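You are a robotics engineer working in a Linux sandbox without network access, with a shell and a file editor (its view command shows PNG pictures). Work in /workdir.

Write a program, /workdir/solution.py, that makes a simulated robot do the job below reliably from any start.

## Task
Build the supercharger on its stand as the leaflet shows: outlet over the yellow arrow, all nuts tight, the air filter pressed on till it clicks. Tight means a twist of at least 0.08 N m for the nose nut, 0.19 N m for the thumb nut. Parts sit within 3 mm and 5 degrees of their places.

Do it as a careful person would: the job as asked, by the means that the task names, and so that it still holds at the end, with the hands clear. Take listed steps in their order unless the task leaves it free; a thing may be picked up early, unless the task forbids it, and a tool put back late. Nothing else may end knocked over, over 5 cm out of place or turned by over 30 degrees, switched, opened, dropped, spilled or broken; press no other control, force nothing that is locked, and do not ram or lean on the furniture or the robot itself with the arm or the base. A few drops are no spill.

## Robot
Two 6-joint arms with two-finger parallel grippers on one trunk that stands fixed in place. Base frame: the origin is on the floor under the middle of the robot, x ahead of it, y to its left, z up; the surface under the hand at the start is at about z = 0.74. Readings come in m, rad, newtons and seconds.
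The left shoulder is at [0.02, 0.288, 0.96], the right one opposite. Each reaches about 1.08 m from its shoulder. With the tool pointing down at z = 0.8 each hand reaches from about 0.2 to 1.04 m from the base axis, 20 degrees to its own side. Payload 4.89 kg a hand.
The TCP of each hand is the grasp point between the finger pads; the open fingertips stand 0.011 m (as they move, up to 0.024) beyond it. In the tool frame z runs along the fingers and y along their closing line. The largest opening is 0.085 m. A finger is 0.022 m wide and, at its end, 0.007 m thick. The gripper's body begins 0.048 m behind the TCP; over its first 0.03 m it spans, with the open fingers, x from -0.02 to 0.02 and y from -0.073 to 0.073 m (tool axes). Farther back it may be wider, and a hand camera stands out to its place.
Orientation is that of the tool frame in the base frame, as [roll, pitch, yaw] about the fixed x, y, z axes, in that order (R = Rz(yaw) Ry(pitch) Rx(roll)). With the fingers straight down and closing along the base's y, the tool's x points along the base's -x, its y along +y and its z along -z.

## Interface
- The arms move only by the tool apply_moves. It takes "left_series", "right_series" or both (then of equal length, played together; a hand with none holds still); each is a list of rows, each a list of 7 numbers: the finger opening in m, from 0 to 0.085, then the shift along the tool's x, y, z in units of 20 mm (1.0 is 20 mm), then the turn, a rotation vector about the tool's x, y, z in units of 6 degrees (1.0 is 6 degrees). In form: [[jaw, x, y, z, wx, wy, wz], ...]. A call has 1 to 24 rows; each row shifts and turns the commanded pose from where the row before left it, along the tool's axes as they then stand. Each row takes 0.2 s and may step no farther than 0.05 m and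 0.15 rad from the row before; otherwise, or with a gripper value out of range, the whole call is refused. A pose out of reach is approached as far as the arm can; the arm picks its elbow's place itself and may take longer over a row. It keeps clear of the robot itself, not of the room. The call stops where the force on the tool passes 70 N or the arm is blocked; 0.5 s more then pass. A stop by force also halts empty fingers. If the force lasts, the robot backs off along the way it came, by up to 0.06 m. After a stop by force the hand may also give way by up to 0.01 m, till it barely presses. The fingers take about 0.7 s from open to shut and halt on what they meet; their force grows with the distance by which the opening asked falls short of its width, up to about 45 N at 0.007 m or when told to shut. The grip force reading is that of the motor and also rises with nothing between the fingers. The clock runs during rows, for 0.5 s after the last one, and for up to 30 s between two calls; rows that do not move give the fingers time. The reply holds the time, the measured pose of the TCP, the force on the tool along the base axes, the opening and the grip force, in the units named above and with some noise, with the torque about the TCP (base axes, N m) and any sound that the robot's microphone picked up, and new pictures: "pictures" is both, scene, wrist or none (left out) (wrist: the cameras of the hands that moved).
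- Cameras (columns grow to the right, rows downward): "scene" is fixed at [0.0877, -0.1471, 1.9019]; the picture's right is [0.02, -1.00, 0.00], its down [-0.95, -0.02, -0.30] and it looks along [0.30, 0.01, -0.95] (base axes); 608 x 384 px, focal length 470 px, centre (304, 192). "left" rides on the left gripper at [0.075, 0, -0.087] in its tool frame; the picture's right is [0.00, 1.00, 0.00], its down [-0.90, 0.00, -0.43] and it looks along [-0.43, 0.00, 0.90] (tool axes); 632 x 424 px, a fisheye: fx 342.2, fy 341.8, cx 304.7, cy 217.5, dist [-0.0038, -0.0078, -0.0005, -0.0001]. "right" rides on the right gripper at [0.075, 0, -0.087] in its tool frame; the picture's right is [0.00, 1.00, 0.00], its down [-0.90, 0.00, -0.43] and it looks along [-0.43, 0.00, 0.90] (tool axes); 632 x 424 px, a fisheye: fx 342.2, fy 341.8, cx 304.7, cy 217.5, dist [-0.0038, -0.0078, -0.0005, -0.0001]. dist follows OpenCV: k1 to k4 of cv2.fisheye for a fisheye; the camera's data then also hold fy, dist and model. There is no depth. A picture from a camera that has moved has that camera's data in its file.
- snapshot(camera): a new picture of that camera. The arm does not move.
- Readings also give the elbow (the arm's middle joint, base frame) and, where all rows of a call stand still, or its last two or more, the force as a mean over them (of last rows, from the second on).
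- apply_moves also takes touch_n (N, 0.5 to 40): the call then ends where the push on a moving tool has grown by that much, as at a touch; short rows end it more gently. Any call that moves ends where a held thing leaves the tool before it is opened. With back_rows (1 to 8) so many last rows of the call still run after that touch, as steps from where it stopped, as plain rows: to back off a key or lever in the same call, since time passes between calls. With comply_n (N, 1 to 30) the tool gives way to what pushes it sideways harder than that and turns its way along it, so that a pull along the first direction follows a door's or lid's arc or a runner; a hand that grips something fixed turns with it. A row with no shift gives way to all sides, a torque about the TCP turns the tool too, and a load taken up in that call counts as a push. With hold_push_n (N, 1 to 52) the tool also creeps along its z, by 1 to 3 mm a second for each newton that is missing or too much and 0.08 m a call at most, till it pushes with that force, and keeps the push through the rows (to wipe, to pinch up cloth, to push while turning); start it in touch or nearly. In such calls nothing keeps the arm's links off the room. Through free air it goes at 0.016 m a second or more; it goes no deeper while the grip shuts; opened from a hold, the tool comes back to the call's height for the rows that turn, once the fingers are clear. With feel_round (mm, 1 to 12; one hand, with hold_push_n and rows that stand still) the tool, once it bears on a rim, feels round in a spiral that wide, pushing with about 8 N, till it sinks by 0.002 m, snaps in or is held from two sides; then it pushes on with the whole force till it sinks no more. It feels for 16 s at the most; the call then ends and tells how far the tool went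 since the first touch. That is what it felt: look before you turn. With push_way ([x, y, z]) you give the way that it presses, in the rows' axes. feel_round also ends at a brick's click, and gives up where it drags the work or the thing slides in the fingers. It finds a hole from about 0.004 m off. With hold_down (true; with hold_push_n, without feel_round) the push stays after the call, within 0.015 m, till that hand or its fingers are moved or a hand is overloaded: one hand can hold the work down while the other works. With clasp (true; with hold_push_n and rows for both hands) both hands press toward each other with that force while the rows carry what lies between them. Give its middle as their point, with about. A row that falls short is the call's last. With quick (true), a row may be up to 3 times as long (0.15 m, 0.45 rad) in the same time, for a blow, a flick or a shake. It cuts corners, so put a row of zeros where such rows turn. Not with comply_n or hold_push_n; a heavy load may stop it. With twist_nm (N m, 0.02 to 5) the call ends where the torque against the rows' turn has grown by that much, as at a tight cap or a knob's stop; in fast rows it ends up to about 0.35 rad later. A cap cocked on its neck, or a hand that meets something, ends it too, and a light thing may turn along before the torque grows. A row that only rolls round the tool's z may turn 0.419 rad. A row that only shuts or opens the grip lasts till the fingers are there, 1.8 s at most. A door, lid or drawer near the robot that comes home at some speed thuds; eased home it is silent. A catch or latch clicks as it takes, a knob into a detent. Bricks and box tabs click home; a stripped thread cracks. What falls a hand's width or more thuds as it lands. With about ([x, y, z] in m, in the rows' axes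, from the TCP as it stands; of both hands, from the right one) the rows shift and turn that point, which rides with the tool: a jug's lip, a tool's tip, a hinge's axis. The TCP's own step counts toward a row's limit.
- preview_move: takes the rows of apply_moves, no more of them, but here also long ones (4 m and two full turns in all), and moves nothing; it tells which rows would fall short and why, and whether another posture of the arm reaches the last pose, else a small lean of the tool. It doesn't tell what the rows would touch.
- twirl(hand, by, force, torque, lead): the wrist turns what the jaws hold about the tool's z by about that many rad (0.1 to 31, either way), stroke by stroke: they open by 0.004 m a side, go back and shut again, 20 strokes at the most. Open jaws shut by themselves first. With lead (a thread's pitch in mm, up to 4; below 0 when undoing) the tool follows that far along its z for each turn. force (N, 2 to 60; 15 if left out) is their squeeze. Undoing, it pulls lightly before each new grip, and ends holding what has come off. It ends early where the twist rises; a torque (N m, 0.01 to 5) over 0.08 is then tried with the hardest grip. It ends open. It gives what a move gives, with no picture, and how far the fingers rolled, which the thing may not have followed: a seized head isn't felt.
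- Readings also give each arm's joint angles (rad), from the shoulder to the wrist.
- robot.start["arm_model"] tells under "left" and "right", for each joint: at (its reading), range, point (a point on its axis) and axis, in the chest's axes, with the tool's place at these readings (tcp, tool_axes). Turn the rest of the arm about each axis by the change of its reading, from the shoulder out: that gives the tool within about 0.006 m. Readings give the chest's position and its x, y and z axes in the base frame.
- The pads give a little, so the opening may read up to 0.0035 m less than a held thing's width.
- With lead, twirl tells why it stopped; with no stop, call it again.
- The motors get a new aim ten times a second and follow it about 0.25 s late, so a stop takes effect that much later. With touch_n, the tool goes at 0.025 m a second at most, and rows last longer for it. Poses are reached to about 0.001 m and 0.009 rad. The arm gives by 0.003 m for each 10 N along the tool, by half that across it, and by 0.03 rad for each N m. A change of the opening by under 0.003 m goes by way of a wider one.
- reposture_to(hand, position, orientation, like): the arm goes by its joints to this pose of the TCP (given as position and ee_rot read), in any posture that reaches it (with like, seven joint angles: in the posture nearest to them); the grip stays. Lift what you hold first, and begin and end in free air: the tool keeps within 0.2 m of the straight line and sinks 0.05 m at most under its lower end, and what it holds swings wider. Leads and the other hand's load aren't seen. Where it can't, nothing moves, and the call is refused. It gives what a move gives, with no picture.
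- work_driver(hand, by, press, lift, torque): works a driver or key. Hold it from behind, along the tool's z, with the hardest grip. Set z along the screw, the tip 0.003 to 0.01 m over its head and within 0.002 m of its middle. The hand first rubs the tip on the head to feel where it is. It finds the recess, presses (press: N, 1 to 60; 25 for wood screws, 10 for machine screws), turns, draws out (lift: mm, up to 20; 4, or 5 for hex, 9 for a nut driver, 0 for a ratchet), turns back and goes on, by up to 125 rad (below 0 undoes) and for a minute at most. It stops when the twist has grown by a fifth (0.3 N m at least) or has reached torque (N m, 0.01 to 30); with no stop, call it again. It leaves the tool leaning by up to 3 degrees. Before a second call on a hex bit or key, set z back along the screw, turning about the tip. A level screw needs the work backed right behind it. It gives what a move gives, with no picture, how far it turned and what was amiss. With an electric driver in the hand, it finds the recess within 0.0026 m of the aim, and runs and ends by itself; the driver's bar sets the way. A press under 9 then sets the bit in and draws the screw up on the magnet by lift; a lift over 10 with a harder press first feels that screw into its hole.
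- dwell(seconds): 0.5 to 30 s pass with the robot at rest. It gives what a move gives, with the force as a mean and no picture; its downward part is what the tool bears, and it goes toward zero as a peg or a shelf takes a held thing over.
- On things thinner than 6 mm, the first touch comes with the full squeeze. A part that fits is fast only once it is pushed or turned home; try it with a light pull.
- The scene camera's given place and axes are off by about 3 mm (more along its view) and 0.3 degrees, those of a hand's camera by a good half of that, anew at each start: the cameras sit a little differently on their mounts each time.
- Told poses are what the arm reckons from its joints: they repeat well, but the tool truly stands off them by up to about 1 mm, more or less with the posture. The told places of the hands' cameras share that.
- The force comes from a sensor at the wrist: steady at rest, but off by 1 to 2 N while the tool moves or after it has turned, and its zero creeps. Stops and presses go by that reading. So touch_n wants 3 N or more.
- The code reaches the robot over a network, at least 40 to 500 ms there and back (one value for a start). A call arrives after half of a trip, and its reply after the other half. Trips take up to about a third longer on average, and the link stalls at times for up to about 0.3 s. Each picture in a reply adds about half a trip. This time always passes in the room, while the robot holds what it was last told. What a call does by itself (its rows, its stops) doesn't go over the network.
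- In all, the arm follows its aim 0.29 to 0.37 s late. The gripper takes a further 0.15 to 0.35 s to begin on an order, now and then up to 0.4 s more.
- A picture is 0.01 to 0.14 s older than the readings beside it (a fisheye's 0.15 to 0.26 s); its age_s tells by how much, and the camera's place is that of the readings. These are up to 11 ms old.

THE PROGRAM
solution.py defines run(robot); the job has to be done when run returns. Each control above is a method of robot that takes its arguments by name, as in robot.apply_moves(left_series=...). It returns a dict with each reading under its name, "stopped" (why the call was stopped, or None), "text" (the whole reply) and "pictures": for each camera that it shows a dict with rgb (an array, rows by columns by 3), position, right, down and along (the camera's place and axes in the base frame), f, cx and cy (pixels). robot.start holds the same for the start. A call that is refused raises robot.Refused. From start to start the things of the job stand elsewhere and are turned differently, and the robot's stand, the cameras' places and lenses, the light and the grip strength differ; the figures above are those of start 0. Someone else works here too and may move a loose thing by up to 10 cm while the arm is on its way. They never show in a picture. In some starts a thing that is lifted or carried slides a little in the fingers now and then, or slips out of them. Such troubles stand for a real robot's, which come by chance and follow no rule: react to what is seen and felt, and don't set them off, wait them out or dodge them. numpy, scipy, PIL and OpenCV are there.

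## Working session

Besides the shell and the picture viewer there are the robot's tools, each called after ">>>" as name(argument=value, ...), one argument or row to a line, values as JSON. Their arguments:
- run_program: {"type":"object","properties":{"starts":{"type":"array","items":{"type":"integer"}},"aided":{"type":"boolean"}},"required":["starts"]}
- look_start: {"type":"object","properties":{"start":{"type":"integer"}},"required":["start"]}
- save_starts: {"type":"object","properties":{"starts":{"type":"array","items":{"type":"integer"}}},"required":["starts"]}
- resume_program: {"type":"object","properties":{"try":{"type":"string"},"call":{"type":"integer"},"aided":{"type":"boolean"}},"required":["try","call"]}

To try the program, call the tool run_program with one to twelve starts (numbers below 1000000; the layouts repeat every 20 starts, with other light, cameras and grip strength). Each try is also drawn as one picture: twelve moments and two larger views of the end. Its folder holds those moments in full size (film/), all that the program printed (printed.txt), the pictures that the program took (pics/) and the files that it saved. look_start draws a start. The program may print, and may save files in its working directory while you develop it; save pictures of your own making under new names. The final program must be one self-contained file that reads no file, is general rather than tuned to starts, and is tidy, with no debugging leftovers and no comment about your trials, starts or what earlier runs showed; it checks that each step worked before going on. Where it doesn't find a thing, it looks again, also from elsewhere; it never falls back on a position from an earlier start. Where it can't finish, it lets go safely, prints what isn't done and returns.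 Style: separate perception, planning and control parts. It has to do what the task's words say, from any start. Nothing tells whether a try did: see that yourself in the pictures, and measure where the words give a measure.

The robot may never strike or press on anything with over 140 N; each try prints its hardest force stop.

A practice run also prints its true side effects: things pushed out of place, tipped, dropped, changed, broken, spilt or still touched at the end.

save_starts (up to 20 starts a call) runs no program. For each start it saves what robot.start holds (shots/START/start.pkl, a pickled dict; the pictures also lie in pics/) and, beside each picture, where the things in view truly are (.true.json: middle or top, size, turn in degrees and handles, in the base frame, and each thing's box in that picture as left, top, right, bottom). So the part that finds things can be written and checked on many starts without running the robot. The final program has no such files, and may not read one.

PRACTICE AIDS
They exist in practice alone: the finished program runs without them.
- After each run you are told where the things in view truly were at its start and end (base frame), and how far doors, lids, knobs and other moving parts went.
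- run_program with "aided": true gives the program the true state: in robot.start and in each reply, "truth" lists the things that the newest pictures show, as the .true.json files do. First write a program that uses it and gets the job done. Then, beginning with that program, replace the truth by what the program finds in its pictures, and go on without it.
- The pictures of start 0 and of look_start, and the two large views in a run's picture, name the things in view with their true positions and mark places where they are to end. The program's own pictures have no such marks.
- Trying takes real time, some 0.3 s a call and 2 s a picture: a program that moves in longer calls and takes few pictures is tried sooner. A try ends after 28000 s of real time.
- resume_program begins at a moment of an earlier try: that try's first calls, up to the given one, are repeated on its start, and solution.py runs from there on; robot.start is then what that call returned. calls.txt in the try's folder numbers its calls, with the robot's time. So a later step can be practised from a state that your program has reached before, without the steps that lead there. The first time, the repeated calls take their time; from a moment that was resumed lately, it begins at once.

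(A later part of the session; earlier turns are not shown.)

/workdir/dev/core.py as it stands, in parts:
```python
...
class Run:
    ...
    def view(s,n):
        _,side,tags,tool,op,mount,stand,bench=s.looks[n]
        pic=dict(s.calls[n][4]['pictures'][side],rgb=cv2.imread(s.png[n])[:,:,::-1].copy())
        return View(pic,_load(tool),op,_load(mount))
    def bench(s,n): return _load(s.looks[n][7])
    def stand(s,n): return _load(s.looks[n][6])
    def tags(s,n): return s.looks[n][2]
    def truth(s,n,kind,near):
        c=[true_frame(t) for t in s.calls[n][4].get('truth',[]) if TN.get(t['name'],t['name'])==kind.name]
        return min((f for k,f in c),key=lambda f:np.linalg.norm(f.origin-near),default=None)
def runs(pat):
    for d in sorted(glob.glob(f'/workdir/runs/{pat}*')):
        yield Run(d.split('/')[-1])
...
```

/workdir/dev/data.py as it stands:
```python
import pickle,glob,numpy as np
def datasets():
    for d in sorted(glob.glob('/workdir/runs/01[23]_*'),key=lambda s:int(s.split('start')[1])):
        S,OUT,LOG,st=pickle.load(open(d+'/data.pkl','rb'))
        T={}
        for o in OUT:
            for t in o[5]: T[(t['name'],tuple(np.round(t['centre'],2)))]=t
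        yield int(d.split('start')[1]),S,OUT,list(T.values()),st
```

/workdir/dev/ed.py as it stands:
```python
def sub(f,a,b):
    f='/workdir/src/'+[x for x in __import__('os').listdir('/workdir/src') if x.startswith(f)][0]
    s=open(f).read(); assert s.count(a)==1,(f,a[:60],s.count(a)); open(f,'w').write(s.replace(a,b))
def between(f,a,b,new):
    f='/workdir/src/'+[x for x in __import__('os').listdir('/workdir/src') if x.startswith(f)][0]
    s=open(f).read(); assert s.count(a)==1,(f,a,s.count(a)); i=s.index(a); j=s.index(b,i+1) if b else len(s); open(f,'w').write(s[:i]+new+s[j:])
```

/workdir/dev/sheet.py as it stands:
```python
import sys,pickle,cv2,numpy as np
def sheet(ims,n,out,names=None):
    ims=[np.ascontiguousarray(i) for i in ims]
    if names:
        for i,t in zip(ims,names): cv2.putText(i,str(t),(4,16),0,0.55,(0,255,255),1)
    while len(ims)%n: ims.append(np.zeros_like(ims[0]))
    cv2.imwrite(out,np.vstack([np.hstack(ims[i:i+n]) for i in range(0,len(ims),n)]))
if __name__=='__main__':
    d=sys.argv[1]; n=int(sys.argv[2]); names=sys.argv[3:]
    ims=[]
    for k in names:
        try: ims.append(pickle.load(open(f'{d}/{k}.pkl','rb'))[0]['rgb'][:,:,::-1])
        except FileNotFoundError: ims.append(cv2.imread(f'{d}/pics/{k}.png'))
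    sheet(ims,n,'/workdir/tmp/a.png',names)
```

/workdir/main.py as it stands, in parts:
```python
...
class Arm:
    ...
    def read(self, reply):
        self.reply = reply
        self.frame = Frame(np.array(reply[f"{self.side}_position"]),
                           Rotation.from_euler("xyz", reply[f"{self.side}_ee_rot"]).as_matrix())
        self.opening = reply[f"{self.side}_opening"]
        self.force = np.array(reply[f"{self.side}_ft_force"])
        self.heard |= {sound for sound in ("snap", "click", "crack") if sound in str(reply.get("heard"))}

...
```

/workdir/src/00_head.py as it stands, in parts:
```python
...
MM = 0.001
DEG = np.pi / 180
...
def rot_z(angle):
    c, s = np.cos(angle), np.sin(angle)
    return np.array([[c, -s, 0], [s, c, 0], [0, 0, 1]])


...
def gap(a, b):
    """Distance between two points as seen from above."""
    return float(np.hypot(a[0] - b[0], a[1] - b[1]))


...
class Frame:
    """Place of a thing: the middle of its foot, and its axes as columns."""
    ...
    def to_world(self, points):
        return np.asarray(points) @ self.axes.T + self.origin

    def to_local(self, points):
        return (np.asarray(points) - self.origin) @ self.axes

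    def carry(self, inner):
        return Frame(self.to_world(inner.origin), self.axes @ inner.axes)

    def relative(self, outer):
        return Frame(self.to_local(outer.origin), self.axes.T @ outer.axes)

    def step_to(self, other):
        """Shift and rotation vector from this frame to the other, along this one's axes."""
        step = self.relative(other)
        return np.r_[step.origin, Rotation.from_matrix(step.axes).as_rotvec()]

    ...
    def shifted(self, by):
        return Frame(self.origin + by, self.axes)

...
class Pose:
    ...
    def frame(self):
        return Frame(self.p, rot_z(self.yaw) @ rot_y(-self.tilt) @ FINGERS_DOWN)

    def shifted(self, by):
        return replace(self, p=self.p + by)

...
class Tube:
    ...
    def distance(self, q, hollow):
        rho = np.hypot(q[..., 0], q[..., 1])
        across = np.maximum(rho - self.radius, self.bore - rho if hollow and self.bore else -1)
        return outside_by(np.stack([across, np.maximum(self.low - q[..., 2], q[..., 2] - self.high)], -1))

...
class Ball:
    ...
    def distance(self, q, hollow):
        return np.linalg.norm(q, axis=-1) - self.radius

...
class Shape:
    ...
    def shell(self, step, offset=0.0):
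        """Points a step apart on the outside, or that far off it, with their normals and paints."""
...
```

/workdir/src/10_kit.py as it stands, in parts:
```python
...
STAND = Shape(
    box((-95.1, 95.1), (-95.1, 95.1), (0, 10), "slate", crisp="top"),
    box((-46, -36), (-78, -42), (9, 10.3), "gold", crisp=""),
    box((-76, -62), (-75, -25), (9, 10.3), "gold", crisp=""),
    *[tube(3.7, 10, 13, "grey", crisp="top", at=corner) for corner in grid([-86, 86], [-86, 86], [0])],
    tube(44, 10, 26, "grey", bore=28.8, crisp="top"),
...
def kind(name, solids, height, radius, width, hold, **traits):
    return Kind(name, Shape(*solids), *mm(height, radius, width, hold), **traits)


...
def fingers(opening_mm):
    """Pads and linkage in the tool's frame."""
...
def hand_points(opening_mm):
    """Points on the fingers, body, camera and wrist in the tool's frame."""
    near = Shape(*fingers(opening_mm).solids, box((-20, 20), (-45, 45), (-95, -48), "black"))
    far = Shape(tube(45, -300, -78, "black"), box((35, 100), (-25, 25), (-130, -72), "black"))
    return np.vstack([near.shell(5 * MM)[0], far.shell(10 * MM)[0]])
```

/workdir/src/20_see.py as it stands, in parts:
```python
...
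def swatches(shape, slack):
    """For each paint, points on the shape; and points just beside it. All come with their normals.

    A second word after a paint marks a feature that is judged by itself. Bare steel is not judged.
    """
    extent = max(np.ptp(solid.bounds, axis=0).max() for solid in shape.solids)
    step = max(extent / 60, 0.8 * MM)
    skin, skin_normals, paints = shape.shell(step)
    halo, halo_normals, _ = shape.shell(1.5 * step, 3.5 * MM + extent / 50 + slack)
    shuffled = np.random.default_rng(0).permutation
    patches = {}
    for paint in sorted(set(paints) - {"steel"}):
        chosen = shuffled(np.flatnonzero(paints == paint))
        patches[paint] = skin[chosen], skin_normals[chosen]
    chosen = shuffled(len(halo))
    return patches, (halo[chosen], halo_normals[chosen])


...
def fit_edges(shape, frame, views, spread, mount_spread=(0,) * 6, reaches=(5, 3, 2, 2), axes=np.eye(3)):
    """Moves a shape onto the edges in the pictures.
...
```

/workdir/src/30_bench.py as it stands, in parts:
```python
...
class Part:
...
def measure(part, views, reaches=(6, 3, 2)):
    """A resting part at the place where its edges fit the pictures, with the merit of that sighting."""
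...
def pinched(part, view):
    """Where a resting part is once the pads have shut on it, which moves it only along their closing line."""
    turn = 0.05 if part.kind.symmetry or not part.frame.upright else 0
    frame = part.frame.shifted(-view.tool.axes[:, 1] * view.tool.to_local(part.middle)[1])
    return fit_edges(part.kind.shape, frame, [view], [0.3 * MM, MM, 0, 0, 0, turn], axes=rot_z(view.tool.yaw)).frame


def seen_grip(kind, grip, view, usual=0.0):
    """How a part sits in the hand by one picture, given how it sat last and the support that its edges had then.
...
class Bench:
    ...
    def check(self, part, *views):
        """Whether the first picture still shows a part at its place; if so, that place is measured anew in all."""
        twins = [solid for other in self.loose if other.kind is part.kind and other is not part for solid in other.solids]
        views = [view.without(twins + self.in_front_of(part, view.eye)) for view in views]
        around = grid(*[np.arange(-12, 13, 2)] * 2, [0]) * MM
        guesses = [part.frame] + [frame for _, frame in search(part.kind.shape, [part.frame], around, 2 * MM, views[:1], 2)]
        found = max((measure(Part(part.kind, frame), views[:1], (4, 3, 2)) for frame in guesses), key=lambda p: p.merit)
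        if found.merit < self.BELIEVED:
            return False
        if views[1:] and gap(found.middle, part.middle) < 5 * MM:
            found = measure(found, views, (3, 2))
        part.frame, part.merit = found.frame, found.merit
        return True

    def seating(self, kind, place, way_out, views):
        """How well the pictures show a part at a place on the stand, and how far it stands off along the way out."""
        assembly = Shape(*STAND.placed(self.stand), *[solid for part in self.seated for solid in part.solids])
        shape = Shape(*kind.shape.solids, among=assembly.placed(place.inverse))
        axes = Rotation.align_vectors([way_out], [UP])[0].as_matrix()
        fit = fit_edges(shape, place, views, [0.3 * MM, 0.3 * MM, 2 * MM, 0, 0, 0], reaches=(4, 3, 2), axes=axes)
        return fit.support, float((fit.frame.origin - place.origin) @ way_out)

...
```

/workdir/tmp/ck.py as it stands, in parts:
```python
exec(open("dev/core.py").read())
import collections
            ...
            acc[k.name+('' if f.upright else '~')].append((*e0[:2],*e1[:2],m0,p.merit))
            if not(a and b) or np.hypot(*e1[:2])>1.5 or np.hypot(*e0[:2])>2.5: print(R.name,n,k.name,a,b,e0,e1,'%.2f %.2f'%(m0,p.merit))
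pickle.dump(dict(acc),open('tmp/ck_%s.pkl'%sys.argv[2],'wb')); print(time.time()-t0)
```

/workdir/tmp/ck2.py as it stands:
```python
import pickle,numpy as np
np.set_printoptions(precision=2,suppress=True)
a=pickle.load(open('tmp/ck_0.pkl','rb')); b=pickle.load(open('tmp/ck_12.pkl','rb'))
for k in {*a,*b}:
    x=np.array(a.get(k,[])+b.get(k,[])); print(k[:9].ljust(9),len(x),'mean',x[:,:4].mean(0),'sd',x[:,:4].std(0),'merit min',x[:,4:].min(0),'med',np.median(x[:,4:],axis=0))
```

View /workdir/tmp/a.png

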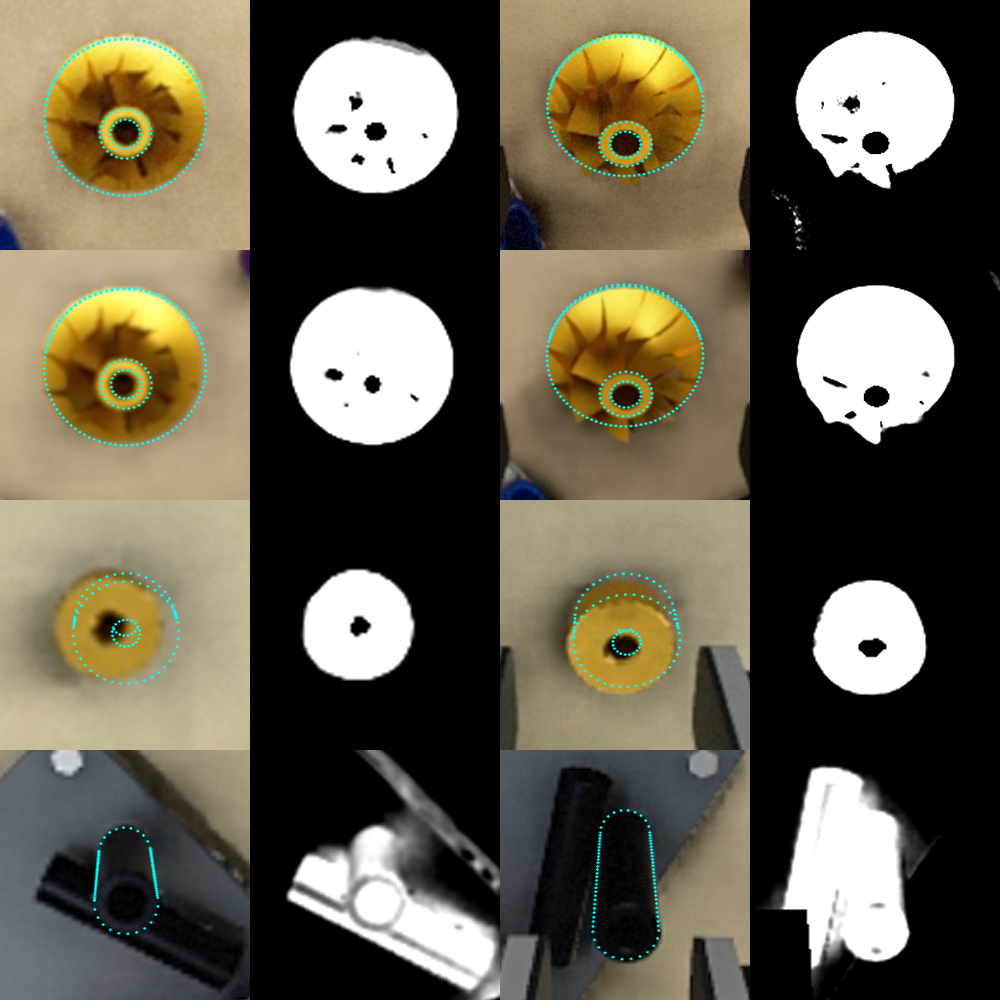

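```bash
cd /workdir; python3 - <<'E'
exec(open('dev/ed.py').read())
sub('20','''    chosen = shuffled(len(halo))
''','''    corners = np.vstack([solid.frame.to_world(solid.hull) for solid in shape.solids])
    chosen = shuffled(np.flatnonzero((halo_normals @ corners.T).max(1) < (halo_normals * halo).sum(1) + extent / 20))
''')
between('30','''        found = max((measure(Part(part.kind, frame), views[:1], (4, 3, 2))''','''    def seating(''','''        found, both = (max((measure(Part(part.kind, frame), some, (4, 3, 2)) for frame in guesses), key=lambda p: p.merit)
                       for some in (views[:1], views))
        if found.merit < self.BELIEVED:
            return False
        found = both if both.merit > 0.7 * found.merit else found
        part.frame, part.merit = found.frame, found.merit
        return True

''')
E
(python3 tmp/ck.py 022 0 6 10 3 11 16 > tmp/o1 2>&1 &  python3 tmp/ck.py 022 12 14 15 7 18 19 > tmp/o2 2>&1; wait); cat tmp/o1 tmp/o2 | cut -c1-220; python3 tmp/ck2.py
cat > tmp/gr.py <<'E'
exec(open("dev/core.py").read())
import collections
acc=collections.defaultdict(list)
for R in runs(sys.argv[1]):
    ns=sorted(R.grips)
    for n,m in zip(ns,ns[1:]):
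        if R.tags(n)[1]!='pick' or R.tags(m)[1]=='pick': continue
        k,g0,_=R.grips[n]; v,w=R.view(n),R.view(m); st=R.stand(n); off=(st.origin-np.round(st.origin,2))*[1,1,0]
        p=Part(k,v.tool.carry(g0)); f=R.truth(n,k,p.frame.origin); A=rot_z(v.tool.yaw)
        if f is None or gap(Part(k,f).middle,p.middle)>.02: continue
        tm=Part(k,f).middle+off
        p.frame=p.frame.shifted((tm-p.middle)*[1,1,0])
        free=fit_edges(k.shape,p.frame.shifted(A[:,0]*1*MM),[v],[3*MM,MM,0,0,0,.05*(k.symmetry>0 or not f.upright)],axes=A)
        e=(Part(k,free.frame).middle-tm)@A*1e3
        a=seen_grip(k,v.tool.relative(pinched(p,v)),v); b=seen_grip(k,a.frame,w,a.support); d=a.frame.step_to(b.frame)
        acc[k.name+('' if f.upright else '~')].append((*e[:2],free.support,a.support,b.support,*(b.frame.origin-a.frame.origin)*1e3,np.linalg.norm(d[3:])/DEG))
        if np.linalg.norm(d*np.repeat([1,.05],3))>1.5*MM: print(R.name,m,k.name,(b.frame.origin-a.frame.origin)*1e3,d[3:]/DEG,'%.2f %.2f'%(a.support,b.support))
for k,x in acc.items():
    x=np.array(x); print(k[:9].ljust(9),len(x),'free xy',x[:,:2].mean(0),x[:,:2].std(0),'sup min',x[:,2:5].min(0),'dz %.2f sd %.2f'%(x[:,7].mean(),x[:,7].std()))
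E
python3 tmp/gr.py 022
```

```text
022_start6 111 cooling jacket True True [-1.73  2.   -0.  ] [ 0.5   0.17 -0.  ] 0.52 0.46
022_start6 472 thumb nut True True [-1.63 -3.16 -0.  ] [ 0.93 -0.49 -0.  ] 0.68 0.70
54.643507957458496
022_start14 262 spacer True True [1.17 2.08 0.99] [-2.16  0.04  0.99] 0.96 0.65
022_start18 203 spacer True True [-11.48  -2.15   0.01] [-11.55  -1.84   0.01] 0.25 0.18
52.10538196563721
stator    11 mean [-0.65  0.15 -0.43  0.14] sd [0.52 0.38 0.46 0.36] merit min [0.29 0.26] med [0.39 0.36]
outlet co 5 mean [-0.22 -0.02  0.19 -0.21] sd [0.51 0.76 0.24 0.27] merit min [0.69 0.52] med [0.7  0.61]
cooling j 10 mean [-0.32  0.31  0.03  0.08] sd [0.83 0.66 0.51 0.3 ] merit min [0.43 0.37] med [0.52 0.49]
compresso 5 mean [-0.18 -0.05  0.07  0.06] sd [0.39 0.72 0.27 0.3 ] merit min [0.8  0.64] med [0.83 0.76]
spacer    32 mean [-0.27  0.06  0.05 -0.01] sd [2.08 0.66 2.11 0.58] merit min [0.16 0.18] med [0.51 0.67]
rotor     12 mean [-0.03  0.32 -0.04  0.11] sd [0.27 0.5  0.22 0.26] merit min [0.36 0.37] med [0.41 0.44]
back plat 6 mean [0.71 0.74 0.48 0.3 ] sd [0.27 0.7  0.21 0.58] merit min [0.68 0.5 ] med [0.69 0.68]
spacer~   3 mean [ 0.36  1.   -0.63  0.27] sd [0.57 0.86 1.08 0.23] merit min [0.6  0.65] med [0.77 0.69]
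seal ring 5 mean [-0.41 -0.27  0.31 -0.21] sd [0.64 0.51 0.15 0.4 ] merit min [0.73 0.51] med [0.75 0.66]
shaft col 5 mean [-0.47  0.    0.2   0.27] sd [0.9  0.47 0.37 0.29] merit min [0.66 0.56] med [0.72 0.77]
volute    5 mean [-0.24  0.81 -0.02  0.81] sd [0.23 0.45 0.2  0.42] merit min [0.46 0.45] med [0.51 0.48]
thumb nut 5 mean [-0.2  -0.61  0.68 -0.07] sd [0.73 1.35 0.32 0.25] merit min [0.63 0.59] med [0.69 0.7 ]
bearing   5 mean [-0.58  0.63  0.36 -0.14] sd [0.75 0.53 0.24 0.48] merit min [0.21 0.34] med [0.35 0.35]
nose nut  5 mean [-0.75 -0.33 -0.05 -0.1 ] sd [0.83 0.35 0.52 0.28] merit min [0.7  0.63] med [0.74 0.73]
022_start0 154 spacer [-2.17 -0.14  5.43] [ 1.55  2.71 -0.  ] 1.00 1.00
022_start0 290 seal ring [ 0.32  0.11 -1.99] [ 0.   -0.68  0.  ] 0.72 0.64
022_start12 51 rotor [ 0.44 -0.08 -2.57] [-0.   -0.14  0.  ] 0.94 0.87
022_start12 160 spacer [-2.01 -0.26  5.26] [0.01 2.95 0.02] 1.00 1.00
022_start15 187 spacer [-1.12 -0.31 -1.17] [-0.   -0.01  0.  ] 0.64 0.95
rotor     11 free xy [0.22 0.02] [0.26 0.22] sup min [0.79 0.88 0.81] dz -0.64 sd 0.65
stator    10 free xy [ 0.11 -0.26] [0.42 0.24] sup min [0.54 0.59 0.7 ] dz -0.19 sd 0.22
cooling j 10 free xy [ 0.2  -0.05] [0.38 0.39] sup min [0.76 0.88 0.86] dz 0.04 sd 0.26
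spacer    32 free xy [ 0.49 -0.  ] [0.3  0.52] sup min [0.55 0.64 0.83] dz 0.38 sd 1.29
back plat 6 free xy [0.13 0.17] [0.24 0.34] sup min [0.63 0.7  0.71] dz 0.04 sd 0.10
bearing   5 free xy [0.47 0.08] [0.25 0.31] sup min [0.82 0.82 0.83] dz -0.14 sd 0.05
seal ring 5 free xy [ 0.62 -0.01] [0.14 0.09] sup min [0.51 0.62 0.63] dz -0.39 sd 0.80
shaft col 5 free xy [0.55 0.26] [0.19 0.49] sup min [0.6  0.64 0.77] dz 0.08 sd 0.19
compresso 5 free xy [0.86 0.1 ] [0.56 0.22] sup min [0.67 0.71 0.71] dz -0.06 sd 0.05
nose nut  5 free xy [0.79 0.41] [0.7  0.44] sup min [0.35 0.4  0.65] dz -0.43 sd 0.26
volute    5 free xy [0.62 1.05] [0.62 0.28] sup min [0.57 0.62 0.52] dz 0.16 sd 0.26
thumb nut 5 free xy [0.96 0.24] [0.62 0.44] sup min [0.61 0.63 0.72] dz -0.13 sd 0.19
outlet co 5 free xy [ 1.81 -0.04] [0.94 0.4 ] sup min [0.4  0.59 0.59] dz -0.15 sd 0.30
spacer~   3 free xy [0.28 0.02] [0.6  0.28] sup min [0.6  0.6  0.55] dz -0.60 sd 0.43
```

```bash
cd /workdir; grep -v can_reach runs/022_start18/trace.txt | awk '/== done 6/{f=1} f' | grep "plan\|feel<pick\|settle\|PRINT" | cut -c1-130 | head -12; cat > tmp/q.py <<'E'
exec(open("dev/core.py").read())
R=Run('022_start18')
for n in (226,263):
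    n=max(m for m in R.looks if m<=n+1); B=R.bench(n); v=R.view(n); c=min(m for m in R.calls if m>n and R.calls[m][2][:3]==['move','feel','pick']); r=R.calls[c][4]
    f=Frame(np.array(r['left_position']),Rotation.from_euler('xyz',r['left_ee_rot']).as_matrix()); print(c,r['stopped'][:40],len(R.calls[c][3]['left_series']),f.origin*1e3)
    P=f.to_world(fingers(26).shell(1*MM)[0]); d=STAND.distance(B.stand.to_local(P)); i=d.argmin(); print('stand',d.min()*1e3,B.stand.to_local(P[i])*1e3,f.to_local(P[i])*1e3)
    H=f.to_world(hand_points(26)); d=STAND.distance(B.stand.to_local(H)); i=d.argmin(); print('stand/hand',d.min()*1e3,B.stand.to_local(H[i])*1e3,f.to_local(H[i])*1e3)
    for p in B.loose+B.seated:
        d=p.kind.shape.distance(p.frame.to_local(np.vstack([P,H])))
        if d.min()<.012: print(p.kind.name,d.min()*1e3,B.stand.to_local(p.middle)*1e3,f.to_local(np.vstack([P,H])[d.argmin()])*1e3)
E
python3 tmp/q.py
```

```text
   plan spacer left yaw -73 tilt 39 > yaw -30 tilt -51
   plan spacer left yaw -73 tilt 39 > yaw -30 tilt -51
264 t430 move<go<settle l n1 p[591.2 189.5 804.3] F[ 2.6 -3.1 -3. ] T[  80  210 -120] o26.1
265 t431 move<go<settle l n1 p[591.7 190.3 805. ] F[ 3.3 -2.9 -2.9] T[  70  290 -190] o26.1
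266 t433 move<feel<pick l n8 p[597.  176.4 786.2] F[ 0.9  0.9 -0.7] T[-90 -70  30] o25.5 stopped=stopped in row 8 (left hand): the
   PRINT spacer: the fingers met something on the way in
   plan spacer left yaw -72 tilt 39 > yaw -30 tilt -51
   plan spacer left yaw -73 tilt 39 > yaw -30 tilt -51
277 t450 move<go<settle l n1 p[592.4 191.1 804.9] F[-0.7  0.3 -0.2] T[-50 -90  40] o26.1
278 t451 move<go<settle l n1 p[591.5 190.7 805. ] F[-0.1  0.2 -0.5] T[-50 -20 -10] o26.1
279 t454 move<feel<pick l n8 p[596.7 176.4 785. ] F[ 0.5  0.7 -0.7] T[-50 -80  30] o25.5 stopped=stopped in row 8 (left hand): the
   PRINT spacer: the fingers met something on the way in
227 stopped in row 8 (left hand): the force  8 [596.2 176.1 786.8]
stand 7.0151087945804775 [ 9.35 73.81 60.07] [ -0.5   45.   -17.47]
stand/hand 7.02954297261254 [ 9.4  73.7  88.21] [ 17.31  45.   -39.26]
spacer 7.0120750404389955 [65.81 43.18 17.  ] [-10.45  13.    23.53]
spacer 2.9651087945805212 [-0.  71.  53.5] [ -0.5   45.   -17.47]
266 stopped in row 8 (left hand): the force  8 [597.  176.4 786.2]
stand 7.680194801496144 [10.01 73.94 59.01] [  1.5  -45.   -17.47]
stand/hand 7.742479922751396 [ 9.88 74.54 73.91] [ -7.42 -45.   -29.43]
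spacer 6.451207116920101 [66.21 44.01 17.  ] [ 10.45 -13.    23.53]
spacer 3.6301948014961862 [-0.  71.  53.5] [  1.5  -45.   -17.47]
```

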